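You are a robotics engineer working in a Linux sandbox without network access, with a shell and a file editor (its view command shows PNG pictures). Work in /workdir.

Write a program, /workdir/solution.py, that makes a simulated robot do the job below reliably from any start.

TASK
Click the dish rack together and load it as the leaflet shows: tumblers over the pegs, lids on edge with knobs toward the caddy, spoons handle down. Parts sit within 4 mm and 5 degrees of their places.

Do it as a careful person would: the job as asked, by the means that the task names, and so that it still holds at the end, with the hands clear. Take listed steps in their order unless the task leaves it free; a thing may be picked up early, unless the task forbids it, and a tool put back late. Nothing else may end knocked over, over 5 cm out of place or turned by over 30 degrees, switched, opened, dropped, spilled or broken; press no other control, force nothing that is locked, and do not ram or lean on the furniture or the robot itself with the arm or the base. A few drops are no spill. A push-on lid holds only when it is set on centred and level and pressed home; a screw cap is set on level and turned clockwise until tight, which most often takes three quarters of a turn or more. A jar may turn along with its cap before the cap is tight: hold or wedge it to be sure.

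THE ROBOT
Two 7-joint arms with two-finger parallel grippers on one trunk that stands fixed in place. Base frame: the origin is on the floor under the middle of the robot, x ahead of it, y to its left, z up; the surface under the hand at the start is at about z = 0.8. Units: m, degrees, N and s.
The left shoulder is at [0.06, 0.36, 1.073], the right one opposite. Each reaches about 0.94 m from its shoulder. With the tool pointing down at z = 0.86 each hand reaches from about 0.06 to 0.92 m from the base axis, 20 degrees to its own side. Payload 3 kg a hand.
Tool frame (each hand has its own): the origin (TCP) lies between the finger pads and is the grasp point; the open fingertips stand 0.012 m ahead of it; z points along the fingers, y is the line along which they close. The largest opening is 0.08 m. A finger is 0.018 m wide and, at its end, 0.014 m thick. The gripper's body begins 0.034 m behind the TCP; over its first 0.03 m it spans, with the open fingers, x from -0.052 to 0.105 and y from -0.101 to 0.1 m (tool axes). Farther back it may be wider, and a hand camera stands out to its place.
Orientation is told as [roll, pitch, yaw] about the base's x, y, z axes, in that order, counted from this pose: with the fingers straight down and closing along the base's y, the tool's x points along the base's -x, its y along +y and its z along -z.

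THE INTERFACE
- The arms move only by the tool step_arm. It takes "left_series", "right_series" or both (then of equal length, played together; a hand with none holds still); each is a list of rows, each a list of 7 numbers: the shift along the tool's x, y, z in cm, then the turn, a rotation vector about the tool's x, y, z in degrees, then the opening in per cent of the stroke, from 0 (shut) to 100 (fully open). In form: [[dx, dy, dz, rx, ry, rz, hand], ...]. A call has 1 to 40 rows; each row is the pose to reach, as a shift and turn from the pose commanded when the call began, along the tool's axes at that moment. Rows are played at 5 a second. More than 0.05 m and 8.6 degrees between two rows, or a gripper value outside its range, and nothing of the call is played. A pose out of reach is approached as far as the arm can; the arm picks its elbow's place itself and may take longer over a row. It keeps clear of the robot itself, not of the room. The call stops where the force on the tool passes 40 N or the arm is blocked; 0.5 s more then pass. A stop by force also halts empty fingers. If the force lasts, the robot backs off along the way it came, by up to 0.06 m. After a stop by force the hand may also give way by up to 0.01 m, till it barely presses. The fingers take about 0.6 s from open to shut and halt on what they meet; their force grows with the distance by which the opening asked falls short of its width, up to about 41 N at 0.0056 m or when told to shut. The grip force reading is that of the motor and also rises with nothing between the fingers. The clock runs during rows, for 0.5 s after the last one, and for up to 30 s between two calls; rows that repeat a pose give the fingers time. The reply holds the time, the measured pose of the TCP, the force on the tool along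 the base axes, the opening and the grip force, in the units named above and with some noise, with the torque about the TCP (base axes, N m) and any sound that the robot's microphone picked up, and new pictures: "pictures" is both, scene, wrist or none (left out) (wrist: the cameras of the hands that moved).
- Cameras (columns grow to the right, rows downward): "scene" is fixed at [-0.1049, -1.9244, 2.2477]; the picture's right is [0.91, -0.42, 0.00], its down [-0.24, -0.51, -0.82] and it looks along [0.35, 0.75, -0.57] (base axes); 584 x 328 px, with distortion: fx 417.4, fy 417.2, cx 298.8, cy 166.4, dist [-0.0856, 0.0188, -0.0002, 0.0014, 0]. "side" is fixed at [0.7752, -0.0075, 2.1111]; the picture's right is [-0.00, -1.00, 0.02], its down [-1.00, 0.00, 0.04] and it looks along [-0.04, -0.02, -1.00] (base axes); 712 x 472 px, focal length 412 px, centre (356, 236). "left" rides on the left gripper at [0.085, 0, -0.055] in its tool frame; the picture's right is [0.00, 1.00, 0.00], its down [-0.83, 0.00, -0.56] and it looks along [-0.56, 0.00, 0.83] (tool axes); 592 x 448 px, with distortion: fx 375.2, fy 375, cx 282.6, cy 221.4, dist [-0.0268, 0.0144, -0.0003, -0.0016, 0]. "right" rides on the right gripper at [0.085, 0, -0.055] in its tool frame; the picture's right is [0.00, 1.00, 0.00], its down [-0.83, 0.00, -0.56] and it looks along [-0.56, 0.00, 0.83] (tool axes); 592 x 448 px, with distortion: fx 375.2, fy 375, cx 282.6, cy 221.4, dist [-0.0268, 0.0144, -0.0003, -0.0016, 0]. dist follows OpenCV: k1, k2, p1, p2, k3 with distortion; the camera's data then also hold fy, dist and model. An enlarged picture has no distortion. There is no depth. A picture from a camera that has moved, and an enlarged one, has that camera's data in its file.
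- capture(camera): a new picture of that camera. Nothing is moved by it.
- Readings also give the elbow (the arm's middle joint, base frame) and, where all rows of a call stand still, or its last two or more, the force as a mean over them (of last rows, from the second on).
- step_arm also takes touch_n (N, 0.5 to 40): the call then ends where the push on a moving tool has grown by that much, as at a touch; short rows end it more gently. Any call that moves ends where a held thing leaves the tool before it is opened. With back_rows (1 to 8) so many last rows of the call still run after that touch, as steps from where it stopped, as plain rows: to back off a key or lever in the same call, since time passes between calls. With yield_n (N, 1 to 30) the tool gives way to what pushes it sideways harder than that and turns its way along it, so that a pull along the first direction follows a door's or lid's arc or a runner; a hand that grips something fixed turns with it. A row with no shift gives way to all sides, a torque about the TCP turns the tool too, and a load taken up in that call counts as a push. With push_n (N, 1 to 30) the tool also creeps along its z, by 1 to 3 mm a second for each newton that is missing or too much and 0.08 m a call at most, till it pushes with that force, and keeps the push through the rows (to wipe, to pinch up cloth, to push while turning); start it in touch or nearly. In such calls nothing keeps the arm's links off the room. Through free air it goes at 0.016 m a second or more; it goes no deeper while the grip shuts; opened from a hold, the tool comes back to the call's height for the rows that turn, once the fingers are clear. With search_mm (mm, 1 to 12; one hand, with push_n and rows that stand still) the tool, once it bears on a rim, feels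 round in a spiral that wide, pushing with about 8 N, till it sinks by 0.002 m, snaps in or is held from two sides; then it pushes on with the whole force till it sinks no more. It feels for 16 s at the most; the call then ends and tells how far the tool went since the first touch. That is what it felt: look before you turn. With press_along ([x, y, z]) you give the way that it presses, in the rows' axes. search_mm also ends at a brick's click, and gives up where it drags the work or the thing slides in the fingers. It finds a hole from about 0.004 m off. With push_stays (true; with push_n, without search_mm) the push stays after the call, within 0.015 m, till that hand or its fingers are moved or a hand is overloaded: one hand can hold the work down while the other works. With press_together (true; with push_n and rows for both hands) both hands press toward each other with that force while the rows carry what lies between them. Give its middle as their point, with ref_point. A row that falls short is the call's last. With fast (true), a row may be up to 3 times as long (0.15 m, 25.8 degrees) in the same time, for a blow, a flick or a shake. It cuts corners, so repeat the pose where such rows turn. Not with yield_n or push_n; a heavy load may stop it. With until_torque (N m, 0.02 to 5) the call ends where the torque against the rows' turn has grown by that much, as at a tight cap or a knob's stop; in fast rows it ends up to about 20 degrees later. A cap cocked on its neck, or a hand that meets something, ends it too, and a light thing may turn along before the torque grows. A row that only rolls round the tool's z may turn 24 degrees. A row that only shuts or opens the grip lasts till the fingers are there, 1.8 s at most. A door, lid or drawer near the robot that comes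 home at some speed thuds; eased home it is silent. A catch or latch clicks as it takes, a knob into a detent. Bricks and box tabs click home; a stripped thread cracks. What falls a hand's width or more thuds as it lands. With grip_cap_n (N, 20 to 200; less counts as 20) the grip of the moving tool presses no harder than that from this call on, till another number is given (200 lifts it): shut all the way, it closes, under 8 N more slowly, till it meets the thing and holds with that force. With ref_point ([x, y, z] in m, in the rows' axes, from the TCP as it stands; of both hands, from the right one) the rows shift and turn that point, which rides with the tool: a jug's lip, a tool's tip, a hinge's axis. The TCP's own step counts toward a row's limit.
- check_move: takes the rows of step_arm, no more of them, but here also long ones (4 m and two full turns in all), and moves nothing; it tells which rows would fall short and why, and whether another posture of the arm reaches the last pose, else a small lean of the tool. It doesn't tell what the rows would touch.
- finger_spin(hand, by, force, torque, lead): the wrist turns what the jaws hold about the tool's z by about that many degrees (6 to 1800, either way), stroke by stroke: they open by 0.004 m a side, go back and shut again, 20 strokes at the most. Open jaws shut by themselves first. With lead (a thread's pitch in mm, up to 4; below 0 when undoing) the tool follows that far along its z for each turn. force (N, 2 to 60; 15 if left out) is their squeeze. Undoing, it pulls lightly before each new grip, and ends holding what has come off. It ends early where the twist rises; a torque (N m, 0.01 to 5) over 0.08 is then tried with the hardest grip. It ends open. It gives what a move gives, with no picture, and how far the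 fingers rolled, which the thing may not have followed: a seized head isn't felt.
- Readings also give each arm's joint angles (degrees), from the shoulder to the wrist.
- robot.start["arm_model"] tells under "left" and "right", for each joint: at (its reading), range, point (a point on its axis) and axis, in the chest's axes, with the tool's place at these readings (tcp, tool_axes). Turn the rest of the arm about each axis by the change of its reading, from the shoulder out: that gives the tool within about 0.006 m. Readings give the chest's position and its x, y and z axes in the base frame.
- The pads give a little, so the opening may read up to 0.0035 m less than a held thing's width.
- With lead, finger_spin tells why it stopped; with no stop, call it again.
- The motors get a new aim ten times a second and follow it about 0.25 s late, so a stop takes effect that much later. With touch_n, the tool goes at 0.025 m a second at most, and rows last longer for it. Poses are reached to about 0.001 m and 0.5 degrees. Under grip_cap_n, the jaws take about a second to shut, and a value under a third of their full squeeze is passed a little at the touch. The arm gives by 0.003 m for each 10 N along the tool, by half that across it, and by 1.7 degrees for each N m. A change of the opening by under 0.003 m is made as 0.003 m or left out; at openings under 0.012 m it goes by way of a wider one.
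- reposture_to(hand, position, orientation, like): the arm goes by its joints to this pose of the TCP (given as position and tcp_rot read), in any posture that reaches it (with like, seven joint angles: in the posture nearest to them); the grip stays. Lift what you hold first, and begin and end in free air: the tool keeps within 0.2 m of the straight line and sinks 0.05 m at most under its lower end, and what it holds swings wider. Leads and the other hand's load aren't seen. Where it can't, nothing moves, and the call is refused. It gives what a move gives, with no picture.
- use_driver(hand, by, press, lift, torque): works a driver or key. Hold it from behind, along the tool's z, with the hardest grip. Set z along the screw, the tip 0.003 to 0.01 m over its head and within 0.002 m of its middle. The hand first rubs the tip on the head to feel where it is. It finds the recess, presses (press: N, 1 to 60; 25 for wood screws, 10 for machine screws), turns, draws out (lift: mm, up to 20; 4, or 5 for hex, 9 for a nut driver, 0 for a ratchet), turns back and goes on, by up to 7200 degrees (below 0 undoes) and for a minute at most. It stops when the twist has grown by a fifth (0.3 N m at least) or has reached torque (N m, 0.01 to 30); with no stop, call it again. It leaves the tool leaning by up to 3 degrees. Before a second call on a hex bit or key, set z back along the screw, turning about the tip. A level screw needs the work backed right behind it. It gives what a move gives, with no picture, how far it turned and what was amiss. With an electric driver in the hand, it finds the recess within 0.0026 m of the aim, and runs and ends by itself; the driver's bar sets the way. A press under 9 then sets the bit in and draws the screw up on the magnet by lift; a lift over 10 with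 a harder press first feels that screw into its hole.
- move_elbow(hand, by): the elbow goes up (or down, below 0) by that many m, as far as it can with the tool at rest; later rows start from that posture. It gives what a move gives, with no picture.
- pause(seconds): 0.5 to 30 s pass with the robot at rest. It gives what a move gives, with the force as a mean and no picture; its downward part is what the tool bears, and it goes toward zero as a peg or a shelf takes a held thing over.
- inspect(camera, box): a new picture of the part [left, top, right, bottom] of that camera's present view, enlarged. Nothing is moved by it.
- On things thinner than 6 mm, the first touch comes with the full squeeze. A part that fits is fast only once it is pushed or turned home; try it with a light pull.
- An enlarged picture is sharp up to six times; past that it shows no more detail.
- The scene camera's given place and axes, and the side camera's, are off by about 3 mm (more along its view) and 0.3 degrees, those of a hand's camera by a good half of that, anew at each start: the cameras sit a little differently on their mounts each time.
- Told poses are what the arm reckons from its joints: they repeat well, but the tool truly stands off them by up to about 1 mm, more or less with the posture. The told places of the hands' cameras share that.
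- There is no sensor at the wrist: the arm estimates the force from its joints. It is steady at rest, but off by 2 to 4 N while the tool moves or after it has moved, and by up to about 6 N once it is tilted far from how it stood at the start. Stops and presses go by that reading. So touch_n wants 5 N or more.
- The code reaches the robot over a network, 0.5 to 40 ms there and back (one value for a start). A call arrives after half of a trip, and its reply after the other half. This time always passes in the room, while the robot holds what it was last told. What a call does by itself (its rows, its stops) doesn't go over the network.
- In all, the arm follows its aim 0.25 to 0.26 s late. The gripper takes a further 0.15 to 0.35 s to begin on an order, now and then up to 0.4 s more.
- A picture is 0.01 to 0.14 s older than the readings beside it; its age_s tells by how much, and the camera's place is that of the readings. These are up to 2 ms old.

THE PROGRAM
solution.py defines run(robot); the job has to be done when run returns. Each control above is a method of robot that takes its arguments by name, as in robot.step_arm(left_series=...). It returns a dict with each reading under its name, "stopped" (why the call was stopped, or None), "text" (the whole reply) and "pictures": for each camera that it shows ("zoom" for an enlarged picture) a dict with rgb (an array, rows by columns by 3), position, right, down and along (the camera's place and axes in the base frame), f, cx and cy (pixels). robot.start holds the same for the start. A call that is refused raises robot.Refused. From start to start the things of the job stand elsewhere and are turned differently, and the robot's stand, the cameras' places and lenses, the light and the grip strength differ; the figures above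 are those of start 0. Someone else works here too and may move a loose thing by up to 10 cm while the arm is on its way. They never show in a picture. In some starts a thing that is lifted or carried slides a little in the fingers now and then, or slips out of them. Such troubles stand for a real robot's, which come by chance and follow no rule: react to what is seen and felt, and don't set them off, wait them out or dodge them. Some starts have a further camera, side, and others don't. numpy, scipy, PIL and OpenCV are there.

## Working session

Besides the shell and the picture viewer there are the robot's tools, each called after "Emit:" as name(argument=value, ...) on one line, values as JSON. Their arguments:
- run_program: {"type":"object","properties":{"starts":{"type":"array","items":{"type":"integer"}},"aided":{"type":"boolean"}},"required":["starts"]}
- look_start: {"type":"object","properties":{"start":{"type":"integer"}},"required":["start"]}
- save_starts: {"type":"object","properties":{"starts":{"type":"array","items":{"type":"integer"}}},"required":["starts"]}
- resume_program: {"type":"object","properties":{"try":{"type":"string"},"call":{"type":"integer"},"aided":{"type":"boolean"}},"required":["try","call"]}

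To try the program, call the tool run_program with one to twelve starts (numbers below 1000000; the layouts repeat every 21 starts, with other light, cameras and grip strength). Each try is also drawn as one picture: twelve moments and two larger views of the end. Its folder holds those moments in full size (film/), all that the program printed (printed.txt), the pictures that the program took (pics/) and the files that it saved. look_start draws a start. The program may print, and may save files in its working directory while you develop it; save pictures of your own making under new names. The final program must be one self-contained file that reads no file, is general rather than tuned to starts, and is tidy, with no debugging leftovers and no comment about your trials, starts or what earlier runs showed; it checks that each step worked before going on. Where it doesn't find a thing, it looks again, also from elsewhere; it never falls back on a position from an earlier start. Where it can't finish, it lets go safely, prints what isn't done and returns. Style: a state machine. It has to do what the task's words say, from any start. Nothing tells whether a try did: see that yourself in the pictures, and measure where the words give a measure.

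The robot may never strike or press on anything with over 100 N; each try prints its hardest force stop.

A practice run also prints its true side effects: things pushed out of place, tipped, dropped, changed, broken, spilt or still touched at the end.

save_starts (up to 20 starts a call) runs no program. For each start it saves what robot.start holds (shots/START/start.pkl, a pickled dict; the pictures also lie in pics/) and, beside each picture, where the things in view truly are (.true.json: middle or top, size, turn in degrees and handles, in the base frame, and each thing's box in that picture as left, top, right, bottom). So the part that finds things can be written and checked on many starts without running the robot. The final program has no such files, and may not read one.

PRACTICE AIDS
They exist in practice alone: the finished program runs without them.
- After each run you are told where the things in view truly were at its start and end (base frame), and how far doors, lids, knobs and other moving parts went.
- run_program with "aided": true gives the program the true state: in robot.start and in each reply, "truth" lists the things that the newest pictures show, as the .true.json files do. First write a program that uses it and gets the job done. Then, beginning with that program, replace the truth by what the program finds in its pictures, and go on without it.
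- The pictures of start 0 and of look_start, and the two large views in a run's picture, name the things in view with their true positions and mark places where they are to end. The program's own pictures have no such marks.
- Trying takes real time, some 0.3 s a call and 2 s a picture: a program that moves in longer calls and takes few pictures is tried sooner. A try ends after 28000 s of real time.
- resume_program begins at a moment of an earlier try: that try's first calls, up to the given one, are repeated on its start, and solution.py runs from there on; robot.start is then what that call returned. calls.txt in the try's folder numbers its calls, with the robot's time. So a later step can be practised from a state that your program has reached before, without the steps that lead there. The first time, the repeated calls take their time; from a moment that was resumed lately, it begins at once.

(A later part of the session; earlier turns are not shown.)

```bash
cd /workdir && cat src/50_job.py
```

```text
# ---------------------------------------------------------------- choosing moves

DETOUR_COST, HANDOVER_COST = 1.5, 4
HANDS_APART = 0.012


@dataclass
class Move:
    """Which arm takes a thing with which grip, where it leaves it, and the other arm's move if that takes it over.

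    That onward move begins aloft.
    """
    cost: float
    arm: Arm
    thing: Thing
    grip: Grip
    start: np.ndarray = None
    take: Visit = None
    end: np.ndarray = None
    leave: Visit = None
    onward: "Move" = None
    aloft: bool = False

    @property
    def last(self):
        return self.onward.last if self.onward else self


def best(options):
    return min(filter(None, options), key=lambda move: move.cost, default=None)


def first(options):
    return next(filter(None, options), None)


def moves(arm, thing, grips, starts, ends):
    """The cheapest move of one arm to each end that it can reach."""
    found = []
    take_cost, takes = arm.visits(thing, grips, starts)
    usable = np.flatnonzero(np.isfinite(take_cost).any(1))
    if not len(usable):
        return found
    leave_cost, leaves = arm.visits(thing, [grips[g] for g in usable], ends)
    for e in np.flatnonzero(np.isfinite(leave_cost).any(0)):
        found.append(min((Move(take_cost[g, s] + leave_cost[k, e]
                               + (np.abs(takes[g, s].q_loaded - leaves[k, e].q_loaded).max() / 100) ** 2,
                               arm, thing, grips[g], starts[s], takes[g, s], ends[e], leaves[k, e])
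                          for k, g in enumerate(usable) if np.isfinite(leave_cost[k, e])
                          for s in np.flatnonzero(np.isfinite(take_cost[g]))), key=lambda move: move.cost))
    return found


def cheapest(cell, thing, grips, goals, handicap=None):
    """The best move of either arm that brings the thing to one of the goals, or None."""
    starts, ends = thing.kind.alike([thing.T]), thing.kind.alike(goals)
    found = [move for arm in cell.arms for move in moves(arm, thing, grips, starts, ends)]
    for move in found:
        move.cost += handicap(move.end) if handicap else 0
    return best(found)


def halts(arm, thing, grips, places):
    """For each grip that serves the thing at one of the places, a move that begins and ends there; cheapest first."""
    places = thing.kind.alike(places)
    costs, visits = arm.visits(thing, grips, places)
    found = [Move(costs[g, p], arm, thing, grips[g], places[p], visits[g, p], places[p], visits[g, p])
             for g, p in enumerate(costs.argmin(1)) if np.isfinite(costs[g, p])]
    return sorted(found, key=lambda move: move.cost)


def parking(cell, thing):
    """Free places on the table, the roomiest and nearest to both arms first."""
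    places = np.array([pose(x, y, TABLE, rz=yaw) @ rest.T for x in np.arange(0.46, 1.0, 0.025)
                       for y in np.arange(-0.28, 0.45, 0.025) for rest in thing.kind.rests
                       for yaw in range(0, rest.yaws[-1] + 1, 30)])
    room = np.concatenate([cell.room(thing, some) for some in np.array_split(places, 60)])
    order = np.argsort(norm(places[:, :2, 3] - (0.62, 0.1), axis=1) - 10 * room)
    return places[order[room[order] > 0.012]]


def refuge(cell, move):
    """A move that begins where the load of this one can be put: back where it stood or, if it lay, at a free place."""
    kind = move.thing.kind
    free = parking(cell, move.thing)[:60] if kind.steady and Thing(kind, move.start).fallen else ()
    return len(free) and first(halts(move.arm, move.thing, [move.grip], free)) or (None if move.aloft else move)


def by_way_of_table(cell, thing, goals):
    """The first of two moves that bring a thing to a goal by setting it down in between, with the cost of both."""
    kind = thing.kind
    grips = [*kind.grips, *(kind.spares if thing.fallen else ())]
    there, onward = ([found for arm in cell.arms if (found := halts(arm, thing, *end))]
                     for end in ((grips, [thing.T]), (kind.grips, goals)))
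    if not (there and onward and kind.steady):
        return None

    def costs(options, places):
        total = np.vstack([found[0].arm.visits(thing, [move.grip for move in found], kind.alike(places))[0]
                           + [[move.cost] for move in found] for found in options])
        return total.reshape(len(total), len(places), -1).min((0, 2))

    places, batch = parking(cell, thing), 4000 // (len(kind.grips) * len(kind.twins))
    least, place = np.inf, None
    for k in range(0, min(len(places), 40 * batch), batch):
        if least < 5 + k / batch:
            break
        some = places[k:k + batch]
        total = costs(there, some)
        if np.isfinite(total).any():
            total[np.isfinite(total)] += costs(onward, some[np.isfinite(total)])
        if total.min() < least:
            least, place = total.min(), some[total.argmin()]
    move = None if place is None else cheapest(cell, thing, grips, [place])
    return move and replace(move, cost=least + DETOUR_COST)


def meeting(giving, taking, twin):
    """Join a move of one arm to a move of the other in free air, where the thing counts as turned by twin."""
    thing, cell = giving.thing, giving.arm.cell
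    rng, tools = cell.rng, np.array([giving.grip.T, twin @ taking.grip.T])
    aims = [(0.3, -2 * move.arm.chain.shoulder[1], -0.6) for move in (giving, taking)]
    spots = rng.uniform((0.52, -0.25, 0.96), (0.72, 0.3, 1.26), (300, 3))
    spots = spots[cell.gaps(spots[:, None], 0.09, [thing]) > 0.03][:48]
    places = np.array([pose(*spot) for spot in spots])
    for place in places:
        aimed = Rotation.align_vectors(unit(rng.normal(aims, 0.4)), rng.normal(tools[:, :3, 2], 0.01))
        place[:3, :3] = aimed[0].as_matrix()
    places = places @ pose(*-thing.kind.solid.middle)
    total, visits = 8 * (spots[:, 2] - TABLE) + 30 * np.maximum(0.62 - spots[:, 0], 0), []
    for move, T in zip((giving, taking), tools):
        cost, found = move.arm.holds(thing, move.grip, places @ T)
        total, visits = total + move.cost + cost, [*visits, found]
    for k in np.argsort(total)[:np.isfinite(total).sum()]:
        links, radii = giving.arm.body(visits[0][k].q_loaded)
        others, sizes = taking.arm.body([visits[1][k].q_loaded, visits[1][k].q_empty])
        gaps, at_hover = (cdist(links[0], centres) - radii[:, None] - sizes for centres in others)
        skin, arms = carry(places[k], thing.kind.solid.skin), np.vstack([links[0, len(HAND):], others[0, len(HAND):]])
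        if min(gaps[len(HAND):].min(), gaps[:, len(HAND):].min(), cdist(skin, arms).min() - radii[-1],
               cell.gaps(skin, 0.0, [thing])) > 0.03 and at_hover[2 * len(FINGER):].min() > 0.025:
            return replace(giving, cost=total[k] + HANDOVER_COST, end=places[k], leave=visits[0][k],
                           onward=replace(taking, start=places[k] @ twin, take=visits[1][k], aloft=True))
    return None


def relays(givings, takings):
    """Moves that begin as one of givings and go on, in the other hand, as one of takings."""
    def swept(grip, twin):
        centres, radii = hand_balls(np.array([twin @ grip.T @ pose(z=-back) for back in (0, 0.04)]), grip.opening)
        return centres.reshape(-1, 3), np.tile(radii, 2)

    pairs = []
    for giving, taking in itertools.product(givings, takings):
        own, radii = swept(giving.grip, pose())
        gap, turn = max(((cdist(own, swept(taking.grip, pose(rz=turn))[0]) - radii[:, None] - radii).min(), turn)
                        for turn in giving.thing.kind.twins)
        if gap > HANDS_APART:
            pairs.append((giving.cost + taking.cost + 0.03 / gap, giving, taking, pose(rz=turn)))
    return list(filter(None, (meeting(*pair) for _, *pair in sorted(pairs, key=lambda pair: pair[0])[:20])))


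def by_way_of_hand(cell, thing, goals):
    """The first of the moves that bring a thing to a goal by passing it to the other hand, and back if need be."""
    grips = [*thing.kind.grips, *thing.kind.spares]
    firsts = {arm: halts(arm, thing, grips, [thing.T]) for arm in cell.arms}
    lasts = {arm: halts(arm, thing, thing.kind.grips, goals)[:3] for arm in cell.arms}
    once = best(move for arm in cell.arms for move in relays(firsts[arm], lasts[arm.other]))
    return once or best(move for arm in cell.arms if firsts[arm] for move in relays(
        firsts[arm][:10], relays([Move(grip.cost, arm.other, thing, grip) for grip in grips], lasts[arm][:1])))


def way_round(cell, thing, goals, needed):
    """The best detour. Only a fallen thing, or one that has no other way, is passed from hand to hand."""
    parked = by_way_of_table(cell, thing, goals)
    return best([parked, by_way_of_hand(cell, thing, goals)]) if thing.fallen or needed and not parked else parked


def rack_places(cell, base):
    """Where the base can stand so that the arms reach every seat, and a handicap for such a pose."""
    def handicap(T):
        return (((T[0, 3] - 0.76) / 0.02) ** 2 + ((T[1, 3] + 0.1) / 0.06) ** 2 + (wrap(heading(T), 180) / 8) ** 2
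                + 4 * math.exp(-cell.room(base, T[None])[0] / 0.012))

    places = np.array([pose(x, y, TABLE, rz=yaw) for x in np.arange(0.73, 0.805, 0.01)
                       for y in np.arange(-0.22, 0.01, 0.01) for yaw in range(-12, 13, 4)])
    places = places[cell.room(base, places) > 0.004]
    if not len(places):
        raise Trouble("there is no room for the rack")
    return sorted(places, key=handicap)[:12], handicap


# ---------------------------------------------------------------- the job

SURVEY = {
    "left": [((0.50, 0.38), 0.46, 0, 72, 0), ((0.86, 0.33), 0.50, 10, 60, 180), ((0.83, 0.08), 0.50, -25, 58, 0),
             ((0.52, 0.02), 0.44, -80, 68, 0), ((0.56, 0.20), 0.46, 0, 86, 0), ((0.68, 0.36), 0.44, 35, 66, 60)],
    "right": [((0.52, -0.62), 0.46, 0, 72, 0), ((0.80, -0.55), 0.48, -10, 60, 180), ((0.83, -0.18), 0.50, 25, 58, 0),
              ((0.52, -0.15), 0.44, 80, 68, 0), ((0.56, -0.40), 0.46, 0, 86, 0), ((0.62, -0.60), 0.44, -60, 66, 0)],
}
SEARCH_ORDER = (BASE, BASKET, SMALL_LID, LARGE_LID, SPOON, CADDY, PANEL, TUMBLER)
STANDING_SLACK = (0.004, 0.004, 0.0005, 0.3, 0.3, 3)
HELD_SLACK = (0.003, 0.0012, 0.003, 1, 5, 1)
PASSED_SLACK = (0.004, 0.003, 0.004, 3, 6, 3)
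RACK_SLACK = (0.003, 0.003, 0.0012, 0.2, 0.2, 0.8)
SEATED_SLACK = (0.002, 0.002, 0.001, 2, 2, 2)
GROPES = np.array([(0, 0, 0), (0, 0, 0), (0, 1.5, 0), (0, -1.5, 0), (1.5, 0, 0), (-1.5, 0, 0)]) / 1000
MOST_ATTEMPTS, MOST_SURVEYS, MOST_TROUBLES = 7, 16, 20


class Job:
    """The state machine: each state is a method that returns the next one, or None at the end."""

    def __init__(self, robot):
        self.cell = Cell(robot)
        self.seats = leaflet()
        self.move = self.entry = self.last_seen = None
        self.parks = self.in_doubt = False
        self.surveys = self.troubles = self.jams = 0

    def run(self):
        state = self.survey
        while state:
            try:
                state = state()
            except (Trouble, self.cell.robot.Refused) as trouble:
                print(f"{state.__name__}: {trouble}")
                self.troubles += 1
                state = self.recover if self.troubles < MOST_TROUBLES else self.finish
                if self.troubles > MOST_TROUBLES + 2:
                    break
        undone = [seat.name for seat in self.seats if not seat.thing]
        print("Not done: " + ", ".join(undone) if undone else "The rack is clicked together and loaded.")

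    # -- states

    def survey(self):
        """Look over the table with both hands and find the parts whose places aren't known."""
        cell, views = self.cell, self.tour()
        if not self.surveys:
            balance(views, cell.arms)
            calibrate(views, cell.arms)
        if self.rack:
            frame = [thing for thing in self.rack if thing.kind in (BASE, PANEL, BASKET)]
            match, = fit(views, [Guess(frame, LYING_SLACK)], cell.things, reach=0.016)
            if match.support > 0.4:
                self.shift_rack(match.move)
        doubted = [thing for kind in SEARCH_ORDER for thing in self.loose(kind) if self.in_doubt]
        self.surveys, self.in_doubt = self.surveys + 1, False
        scan = Scan(views, [thing for thing in cell.things if thing not in doubted])
        cell.things = scan.known
        scan.confirm(doubted)
        if not self.find(MAT):
            scan.find_furnishings()
        for kind in SEARCH_ORDER:
            scan.find(kind, self.missing(kind))
        if self.seat.carrier and self.missing(self.seat.kind):
            self.search_seat(scan)
        for kind in SEARCH_ORDER if self.last_seen is not None else ():
            for fall in kind.falls:
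                for _ in range(self.missing(kind)):
                    if not scan.find_fallen(kind, fall, self.last_seen):
                        break
        panels = [panel.T for panel in self.loose(PANEL)]
        if len(panels) == 2 and not self.find(HOLDER) and apart(*panels)[0] < 0.08:
            cell.things.append(Thing(HOLDER, pose(*sum(panels)[:2, 3] / 2, TABLE, rz=heading(panels[0]))))
        complete = self.find(MAT) and not any(self.missing(kind) for kind in SEARCH_ORDER)
        return self.choose if complete or self.surveys % 3 == 0 else self.survey

    def choose(self):
        """Plan a move that brings a thing to the next empty seat, or nearer to it."""
        cell, seat = self.cell, self.seat
        self.move, self.jams = None, 0
        if seat is None or seat.attempts >= MOST_ATTEMPTS or self.surveys > MOST_SURVEYS:
            return self.finish
        loose = self.loose(seat.kind)
        if self.in_doubt or not loose:
            return self.survey
        seat.attempts += 1
        if seat.carrier:
            base = self.rack[0].T
            self.shift_rack(pose(*base[:2, 3], TABLE, rz=heading(base)) @ inv(base))
            goals, handicap = [seat.T @ entry for entry in seat.entries], seat.handicap
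        else:
            goals, handicap = rack_places(cell, loose[0])
        loose.sort(key=lambda thing: (self.turn(thing), norm(thing.middle - goals[0][:3, 3])))
        for _, things in itertools.groupby(loose, self.turn):
            things = [thing for thing in things if not self.in_the_way(thing, goals[0])]
            direct = first(cheapest(cell, thing, seat.kind.grips, goals, handicap) for thing in things)
            awkward = not direct or seat.carrier and direct.cost > 6.5 and not self.parks
            detour = first(way_round(cell, thing, goals, not direct) for thing in things[:1 if direct else None]
                           if awkward)
            self.move = best([direct, detour])
            if self.move:
                break
        else:
            for thing in (thing for thing in loose if thing.fallen):
                self.last_seen = thing.middle[:2]
                cell.things.remove(thing)
            raise Trouble(f"no arm can bring a {seat.kind.name} to its seat")
        self.parks = self.move is detour
< truncated lines 303-318 >
...DING_SLACK)
            if match.support < 0.25:
                raise Trouble(f"the {thing.kind.name} is no longer where it was")
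            thing.T = move.start = match.move @ thing.T
            stopped = arm.line(thing.T @ catch, touch_n=10)["stopped"]
        if stopped and apart(arm.T, thing.T @ catch)[0] > 0.004:
            self.cell.snags.append(thing.T @ catch)
            raise Trouble(f"the hand met something on its way to the {thing.kind.name}")
        return self.grasp

    def grasp(self):
        """Shut the jaws and lift the thing."""
        move, arm, thing = self.move, self.move.arm, self.move.thing
        arm.set_jaws(0.0)
        held, excess = inv(arm.T) @ thing.T, arm.width - move.grip.width
        if move.take.heave.any():
            arm.nudge(move.take.heave, pace=0.012)
            held, excess = inv(move.grip.T), min(arm.width - move.grip.width, 0)
        if abs(excess) > 0.0035:
            self.cell.snags.append(thing.T @ move.take.grip.T)
            raise Trouble(f"the jaws missed the {thing.kind.name}")
        arm.load, arm.held, arm.grip = thing, held, move.grip
        for height, pace in ((0.01, 0.01), (thing.kind.lift - 0.01, 0.03)):
            if arm.nudge((0, 0, height), pace=pace)["stopped"]:
                raise Trouble(f"the {thing.kind.name} didn't come up")
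        return self.carry

    def carry(self):
        """Take the thing to the hover over its new place."""
        self.move.arm.travel(self.move.leave.q_loaded)
        return self.hand_over if self.move.onward else self.align if self.bound_for_rack else self.set_down

    def hand_over(self):
        """Let the other hand take the thing, then open the first one and take it away."""
        move, onward, thing = self.move, self.move.onward, self.move.thing
        giver, taker, twin = move.arm, onward.arm, inv(move.end) @ onward.start
        self.post_watcher(thing.middle)
        self.measure([giver.look(), taker.look()], PASSED_SLACK)
        taker.travel(onward.take.q_empty)
        taker.opening = onward.grip.opening
        for back, options in ((0.35 * thing.kind.hover, {}), (0, {"touch_n": 10})):
            self.measure([taker.look(), giver.look()], PASSED_SLACK)
            contact = thing.T @ twin @ onward.grip.T @ pose(z=-back)
            if taker.line(contact, pace=0.02, **options)["stopped"] and apart(taker.T, contact)[0] > 0.004:
                raise Trouble(f"the hand met something on its way to the {thing.kind.name}")
        taker.set_jaws(0.0)
        if abs(taker.width - onward.grip.width) > 0.0035:
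            raise Trouble(f"the jaws missed the {thing.kind.name}")
        giver.load, taker.load, taker.held, taker.grip = None, thing, inv(taker.T) @ thing.T @ twin, onward.grip
        self.move, self.parks = onward, bool(onward.onward)
        giver.set_jaws(move.grip.opening)
        giver.line(giver.T @ pose(z=-thing.kind.hover), pace=0.025)
        giver.set_jaws(0.08)
        giver.travel(giver.home)
        return self.carry

    def set_down(self):
        """Stand the thing on the table."""
        move, arm = self.move, self.move.arm
        try:
            self.measure([arm.look()])
        except Trouble:
            if not self.in_doubt:
                raise
        landing = shifted(move.end @ move.leave.grip.T, move.leave.heave) @ inv(move.grip.T) @ inv(arm.held)
        arm.line(raised(landing, 0.025), pace=0.02)
        arm.line(raised(landing, -0.004), pace=0.003, touch_n=7)
        arm.load, move.thing.T = None, move.end
        return self.release

    def align(self):
        """Bring the thing just over its seat, measuring both with the cameras of the two hands."""
        arm, load = self.move.arm, self.move.thing
        skin = carry(load.T, load.kind.solid.skin)
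        near = np.vstack([carry(thing.T, thing.kind.solid.skin) for thing in self.landmarks()])
        self.post_watcher((load.middle + carry(self.move.end, load.kind.solid.middle)) / 2,
                          near[np.argsort(cdist(near, skin).min(1))[:40]])
        for _ in range(2):
            self.measure([arm.look(), arm.other.look()])
            if not arm.fits(self.goal @ inv(arm.held)):
                raise Trouble(f"the {load.kind.name} has slid too far in the fingers")
            arm.line(raised(self.goal, load.kind.depth + 0.011) @ inv(arm.held), pace=0.02)
        return self.insert

    def insert(self):
        """Lower the thing into its seat; a panel is pressed till it clicks."""
        arm, seat = self.move.arm, self.seat
        reply = arm.line(self.goal @ inv(arm.held), touch_n=8)
        short = arm.load.T[2, 3] - self.goal[2, 3]
        if short > 0.01:
            if self.jams + 1 == len(GROPES):
                raise Trouble(f"the {seat.kind.name} doesn't go into its seat")
            self.jams += 1
            arm.nudge((0, 0, seat.kind.lift - short), pace=0.02)
            return self.align
        if seat.kind is PANEL:
            pushes = (arm.nudge((0, 0, -0.002), hold=1) for _ in range(16))
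            seat.clicked = any("snap" in reply["text"] for reply in itertools.chain([reply], pushes))
            arm.nudge((0, 0, 0.0003 * max(arm.read("force")[2], 0)))
        arm.load, self.move.thing.T = None, seat.T
        return self.release

    def release(self):
        """Let go and draw the hand back."""
        move, arm = self.move, self.move.arm
        arm.set_jaws(move.leave.grip.opening)
        if move.leave.heave.any():
            arm.nudge(-move.leave.heave, pace=0.012)
        arm.nudge(move.leave.way, pace=0.025)
        arm.set_jaws(0.08)
        return self.choose if self.in_doubt else self.check

    def check(self):
        """See where the thing has come to rest, and count the seat as filled if it is there."""
        arm, seat, thing = self.move.arm, self.seat, self.move.thing
        if self.bound_for_rack:
            turn = pose(rz=wrap(heading(self.entry), 180))
            self.match([arm.look(), arm.other.look()], [seat.T @ lean @ turn for lean in seat.leans],
                       STANDING_SLACK if seat.kind is TUMBLER else SEATED_SLACK)
            if seat.takes(thing):
                seat.thing = thing
        else:
            self.locate(LYING_SLACK)
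            if not self.parks:
                seat.thing, thing.T = thing, thing.T @ pose(rz=180 * (thing.T[0, 0] < 0))
        return self.choose

    def recover(self):
        """Back the hand out of what went wrong; what it still holds is put down or, failing that, tried again."""
        self.in_doubt = True
        if self.move:
            move, arm = self.move, self.move.arm
            self.last_seen = move.thing.middle[:2]
            if self.seat.clicked:
                self.seat.thing, move.thing.T, arm.load = move.thing, self.seat.T, None
            if arm.load:
                if move.onward:
                    arm.other.set_jaws(move.onward.grip.opening)
                    arm.other.back_out(0.06)
                arm.back_out(arm.load.kind.lift)
                arm.other.travel(arm.other.home)
                if spot := refuge(self.cell, move):
                    self.move, self.parks = replace(move, end=spot.start, leave=spot.take, onward=None), True
                self.in_doubt, self.jams = bool(spot), 0
                return self.carry
            arm.set_jaws(max(move.take.grip.opening, arm.opening))
            arm.back_out(0.1)
        return self.choose

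    def finish(self):
        """Lower what is still held till it rests, let go, and take both hands away."""
        for arm in sorted(self.cell.arms, key=lambda arm: arm.T[2, 3]):
            if arm.load:
                for _ in range(4):
                    if arm.nudge((0, 0, -0.15), touch_n=7)["stopped"]:
                        break
                arm.load = None
                arm.set_jaws(self.move.grip.opening)
                arm.back_out(0.1)
            arm.travel(arm.home)

    # -- helpers of the states

    @property
    def seat(self):
        """The first empty seat."""
        return next((seat for seat in self.seats if not seat.thing), None)

    @property
    def rack(self):
        return [seat.thing for seat in self.seats if seat.thing]

    @property
    def bound_for_rack(self):
        return self.seat.carrier and not self.parks

    @property
    def goal(self):
        """Where the load is to go; after a jam, a little to one side."""
        return shifted(self.seat.T @ self.entry, GROPES[self.jams])

    def find(self, kind):
        return [thing for thing in self.cell.things if thing.kind is kind]

    def loose(self, kind):
        return [thing for thing in self.find(kind) if thing not in self.rack]

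    def missing(self, kind):
        return sum(seat.kind is kind for seat in self.seats) - len(self.find(kind))

    def turn(self, thing):
        """A fallen thing comes last, when it has most room round it, but first if it lies in or by the rack."""
        return thing.fallen * (-1 if set(self.cell.touching(thing, 0.03)) & set(self.rack) else 1)

    def in_the_way(self, thing, goal):
        """Whether another loose thing lies where this one is to go."""
        there = set(self.cell.touching(Thing(thing.kind, goal))) - {thing, *self.rack}
        return any(other.fallen for other in there if other.kind.grips)

    def shift_rack(self, move):
        for thing in self.rack:
            thing.T = move @ thing.T

    def landmarks(self):
        """The things by which the seat is told."""
        further = {TUMBLER: PANEL, BASKET: PANEL, SPOON: BASKET}.get(self.seat.kind)
        return [self.seat.carrier.thing] + [thing for thing in self.rack if thing.kind is further]

    def tour(self):
        """Pictures of the whole table, taken from above all that may stand on it."""
        cell, seat, known = self.cell, self.seat, self.cell.things
        for arm in sorted(cell.arms, key=lambda arm: arm.T[2, 3]):
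            arm.travel(arm.home)
        cell.things = [Thing(UNSEEN, pose(z=TABLE)), *self.rack, *([Thing(seat.kind, seat.T)] if seat.carrier else [])]
        try:
            return [view for arm in cell.arms for view in self.sweep(arm)]
        finally:
            cell.things = known

    def sweep(self, arm):
        """One hand's pictures of its half of the table and of where a thing was lost, from new sides each time."""
        arm.set_jaws(0.08)
        swing = (0, 25, -25)[self.surveys % 3]
        closer = [] if self.last_seen is None else [(self.last_seen, 0.4, azimuth, 68, 0) for azimuth in (-50, 50)]
        for spot, distance, azimuth, elevation, roll in SURVEY[arm.side] + closer:
            stances = [(distance + more, azimuth + swing, elevation, roll + turn, abs(turn) / 30 + 10 * more)
                       for turn in (0, -30, 30, -60, 60) for more in (0, 0.06, 0.12)]
            q = arm.viewpoint((*spot, ground(self.rack, np.array(spot)) if spot is self.last_seen else TABLE), stances)
            if q is not None:
                arm.travel(q)
                yield arm.look()
        arm.travel(arm.home)

    def search_seat(self, scan):
        """A thing that was lost over its seat may have ended in it after all."""
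        seat = self.seat
        if self.last_seen is None or norm(self.last_seen - seat.T[:2, 3]) > 0.12:
            return
        things = [Thing(seat.kind, seat.T @ lean) for lean in seat.leans]
        matches = [fit(scan.views, [Guess([thing], ASLANT_SLACK)], scan.known, reach=0.01)[0] for thing in things]
        thing, match = max(zip(things, matches), key=lambda pair: pair[1].support)
        if match.support > 0.5:
            thing.T = match.move @ thing.T
            scan.explain(thing)
            if seat.takes(thing):
                seat.thing = thing

    def post_watcher(self, target, points=()):
        """Send the free hand to where it sees the thing of the move, and these points, from another side."""
        arm, thing = self.move.arm, self.move.thing
        skin = carry(thing.T, thing.kind.solid.skin)
        points = np.array([*points, *skin[::max(len(skin) // 40, 1)]]) + (0, 0, 0.003)
        reach = 0.3 + norm(thing.kind.solid.high - thing.kind.solid.low) / 4
        stances = np.array([(reach + more, azimuth, elevation, 0, 6 * more) for more in (0, 0.1)
                            for azimuth in range(-120, 121, 20) for elevation in (20, 35, 50)], float)
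        rays = np.array([pose(ry=90 + elevation, rz=azimuth)[:3, 2] for _, azimuth, elevation, _, _ in stances])
        own = unit(target - (arm.T @ CAMERA)[:3, 3])
        stances[:, 4] += 2 * (rays @ own) ** 2 - 10 * arm.sight(target - stances[:, :1] * rays, points)
        q = arm.other.viewpoint(target, stances)
        if q is not None:
            arm.other.travel(q)

    def locate(self, slack):
        """Find the thing of the move anew from the hand over it and, if that leaves a doubt, from the other hand."""
        arm, thing = self.move.arm, self.move.thing
        views = [arm.look()]
        match = settle(views, thing, self.cell.things, slack)
        if match.support > 0.2 and match.weakest < 0.33:
            self.post_watcher(thing.middle)
            match = settle(views + [arm.other.look()], thing, self.cell.things, slack, views[0])
            arm.other.travel(arm.other.home)
        if match.weakest < 0.22:
            raise Trouble(f"the {thing.kind.name} is no longer where it was")
        thing.T = match.move @ thing.T

    def match(self, views, poses, slack, frame=None):
        """Fit the thing of the move, trying these poses in turn, and with it the rack if it is bound there."""
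        thing, tries = self.move.thing, []
        others = [other for other in self.cell.things if other is not thing]
        rack = [Guess(self.landmarks(), RACK_SLACK)] if self.bound_for_rack else []

        def attempt(T):
            found, *marks = fit(views, [Guess([Thing(thing.kind, T)], slack, frame), *rack], others, views[0])
            T = found.move @ T
            merit = found.support + sum(mark.support for mark in marks) / 3 - min(apart(poses[0], T)[1], 15) / 100
            tries.append((-merit, len(tries), T, found.support, marks))
            return found.support > 0.8

        if not any(attempt(T) for T in poses):
            attempt(min(tries)[2])
        *_, T, support, marks = min(tries)
        if support < 0.3:
            raise Trouble(f"the {thing.kind.name} isn't seen where it should be")
        thing.T = T
        for mark in marks:
            if mark.support < 0.28:
                raise Trouble("the rack is no longer where it was")
            self.shift_rack(mark.move)

    def measure(self, views, slack=HELD_SLACK):
        """Find how the load sits in the hand, however it has slid."""
        arm = self.move.arm
        self.match(views, [arm.T @ pose(ry=slide) @ arm.held for slide in (0, -5, 5, -10, 10)], slack, arm.T)
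        arm.held = inv(arm.T) @ arm.load.T


def run(robot):
    Job(robot).run()
```

View /workdir/v/c.png

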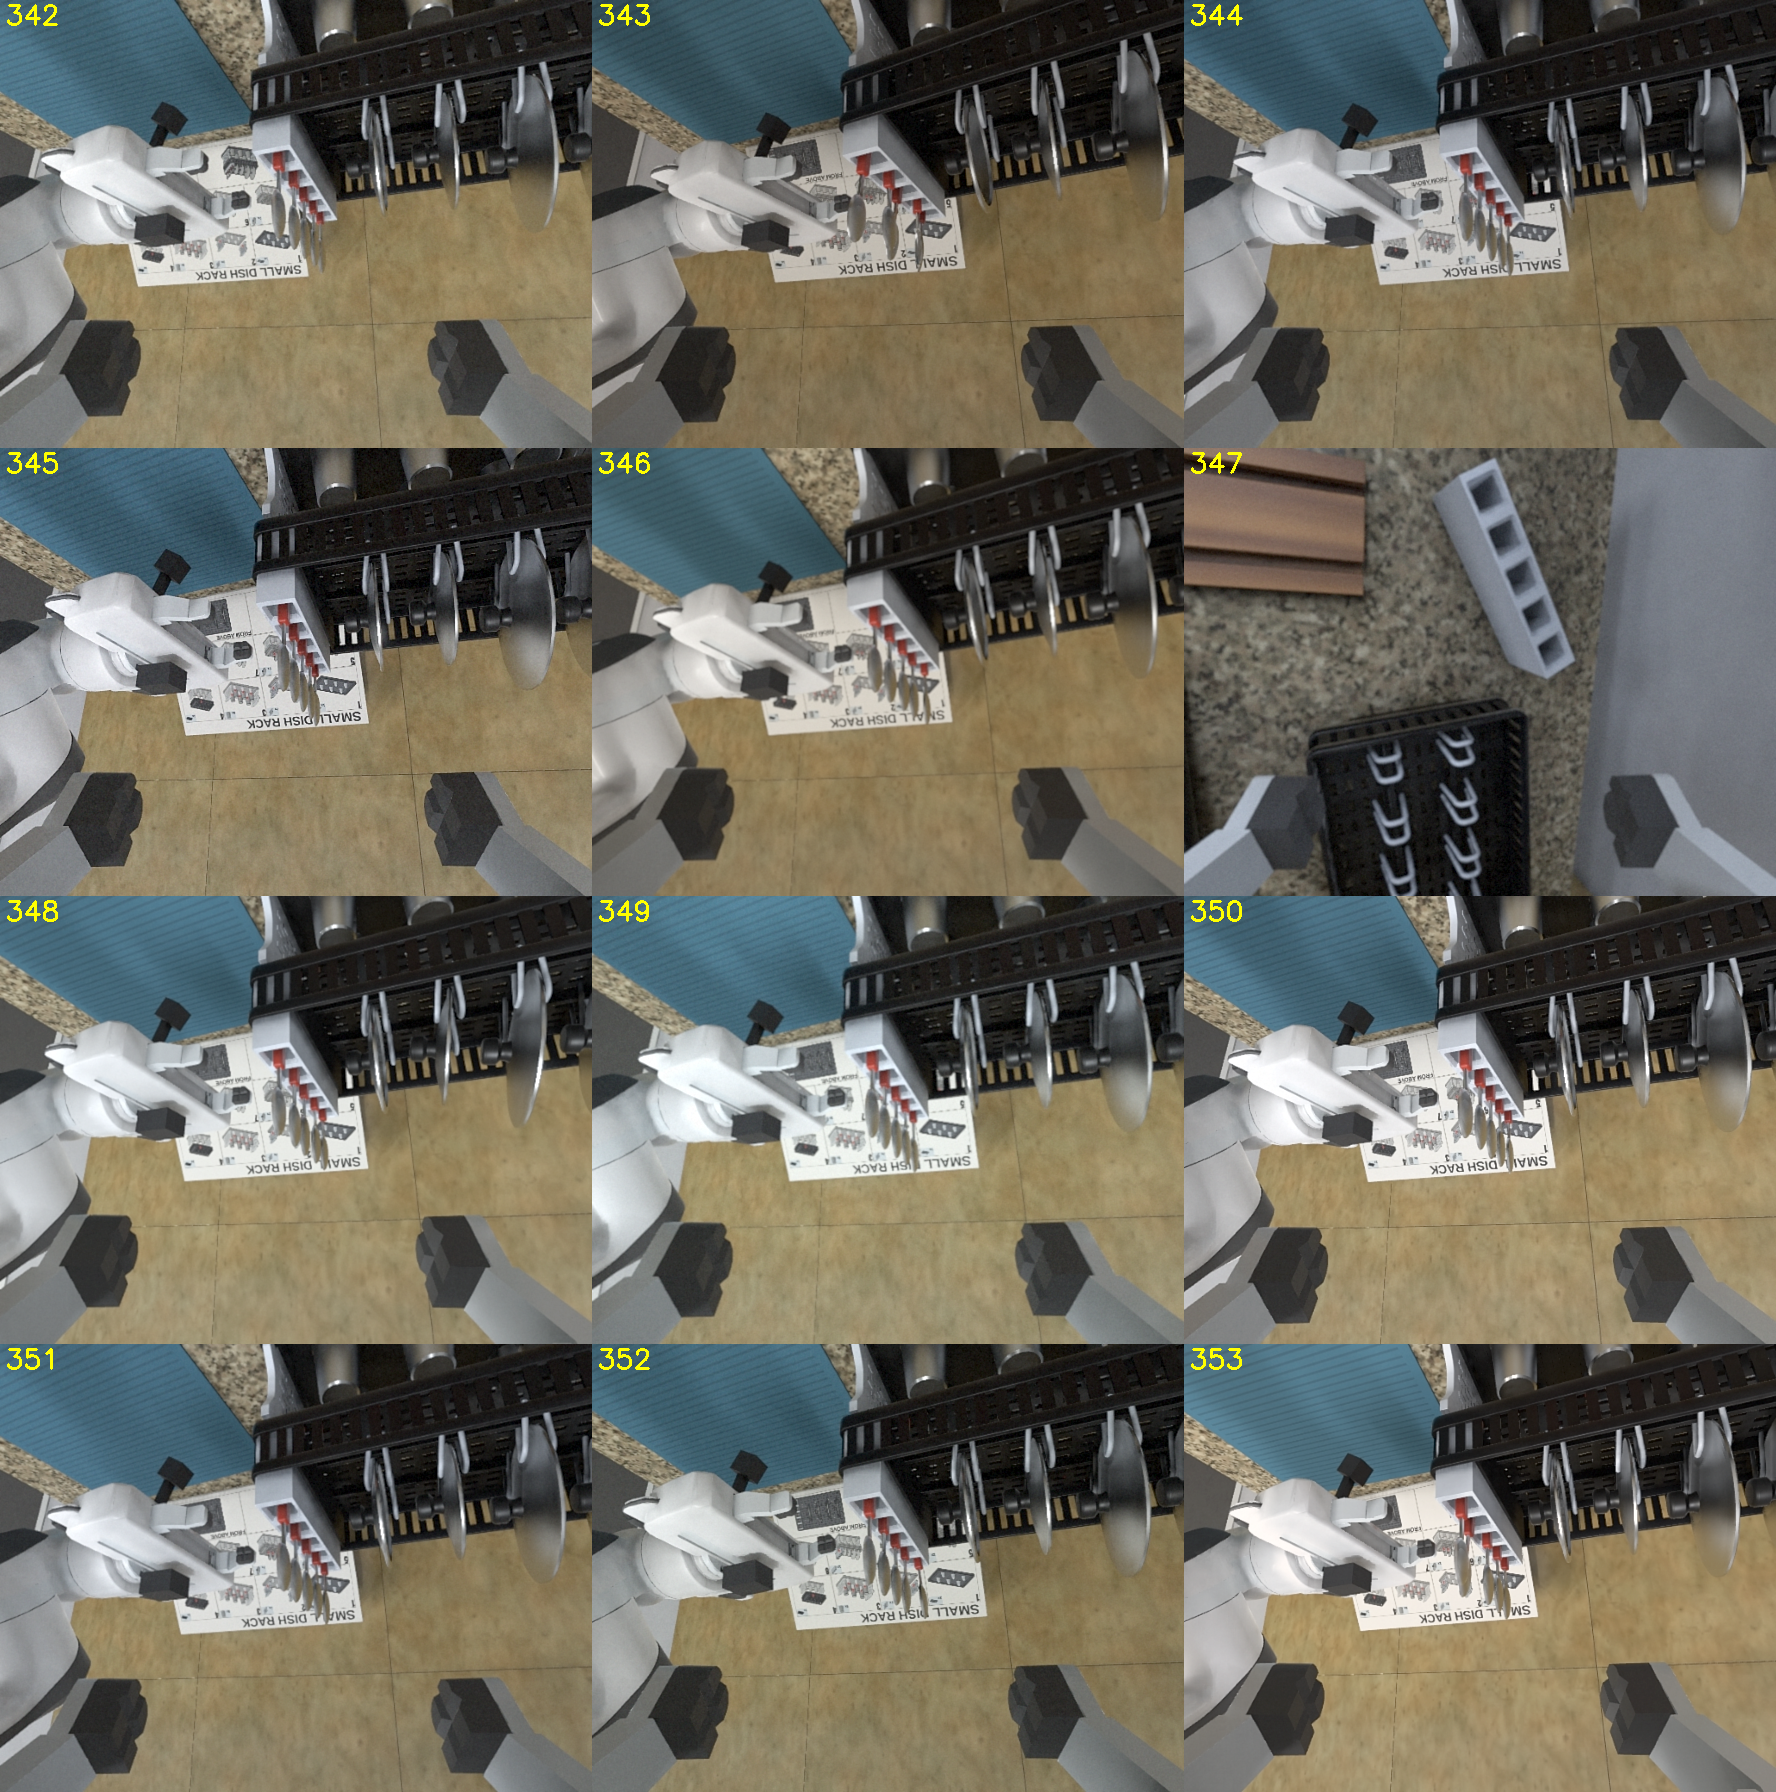

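```bash
cd /workdir && sed -n 296,325p src/50_job.py; cat runs/060_start347/printed.txt; cat dev/pics3.py; cat dev/ends.py
```

```text
                break
        else:
            for thing in (thing for thing in loose if thing.fallen):
                self.last_seen = thing.middle[:2]
                cell.things.remove(thing)
            raise Trouble(f"no arm can bring a {seat.kind.name} to its seat")
        self.parks = self.move is detour
        self.entry = seat.carrier and inv(seat.T) @ self.move.last.end
        return self.approach

    def approach(self):
        """Close in on the thing, checking on the way that it is still there."""
        move, arm, thing = self.move, self.move.arm, self.move.thing
        thing.T = move.start
        arm.other.travel(arm.other.home)
        if arm.opening < 0.08:
            arm.set_jaws(0.08)
        arm.travel(move.take.q_empty)
        self.locate(STANDING_SLACK)
        arm.opening, catch = move.take.grip.opening, move.take.grip.T
        stopped = arm.line(shifted(thing.T @ catch, 0.35 * move.take.way), pace=0.03)["stopped"]
        if not stopped:
            match = settle([arm.look()], thing, self.cell.things, STANDING_SLACK)
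            if match.support < 0.25:
                raise Trouble(f"the {thing.kind.name} is no longer where it was")
            thing.T = move.start = match.move @ thing.T
            stopped = arm.line(thing.T @ catch, touch_n=10)["stopped"]
        if stopped and apart(arm.T, thing.T @ catch)[0] > 0.004:
            self.cell.snags.append(thing.T @ catch)
            raise Trouble(f"the hand met something on its way to the {thing.kind.name}")
grasp: the tumbler has left the hand
carry: the tumbler has left the hand
approach: the tumbler is no longer where it was
approach: the tumbler is no longer where it was
approach: the tumbler is no longer where it was
approach: the tumbler is no longer where it was
approach: the tumbler is no longer where it was
grasp: the jaws missed the tumbler
Not done: tumbler 6, basket, lid 1, lid 2, lid 3, lid 4, caddy, spoon 1, spoon 2, spoon 3, spoon 4, spoon 5
import sys, cv2, numpy as np
run=sys.argv[1]; ims=[]
for n in sys.argv[2:]:
    im=cv2.imread(f'/workdir/runs/{run}/pics/{n}.png'); cv2.putText(im,n,(5,20),0,0.6,(0,255,255),2); ims.append(im)
while len(ims)%3: ims.append(np.zeros_like(ims[0]))
cv2.imwrite('/workdir/v/c.png',np.vstack([np.hstack(ims[k:k+3]) for k in range(0,len(ims),3)]))
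import sys, cv2, glob, os, numpy as np
ims=[]
for run in sorted(glob.glob(f'/workdir/runs/{sys.argv[1]}_start*')):
    names=sorted((os.path.basename(p) for p in glob.glob(run+'/pics/*_left.png')),key=lambda n:int(n.split('_')[0]))
    im=cv2.imread(run+'/pics/'+names[-1]); im=np.uint8(255*(im/255.)**0.75); cv2.putText(im,run.split('start')[1],(5,24),0,0.9,(0,255,255),2); ims.append(im)
while len(ims)%3: ims.append(np.zeros_like(ims[0]))
cv2.imwrite('/workdir/v/c.png',np.vstack([np.hstack(ims[k:k+3]) for k in range(0,len(ims),3)]))
```

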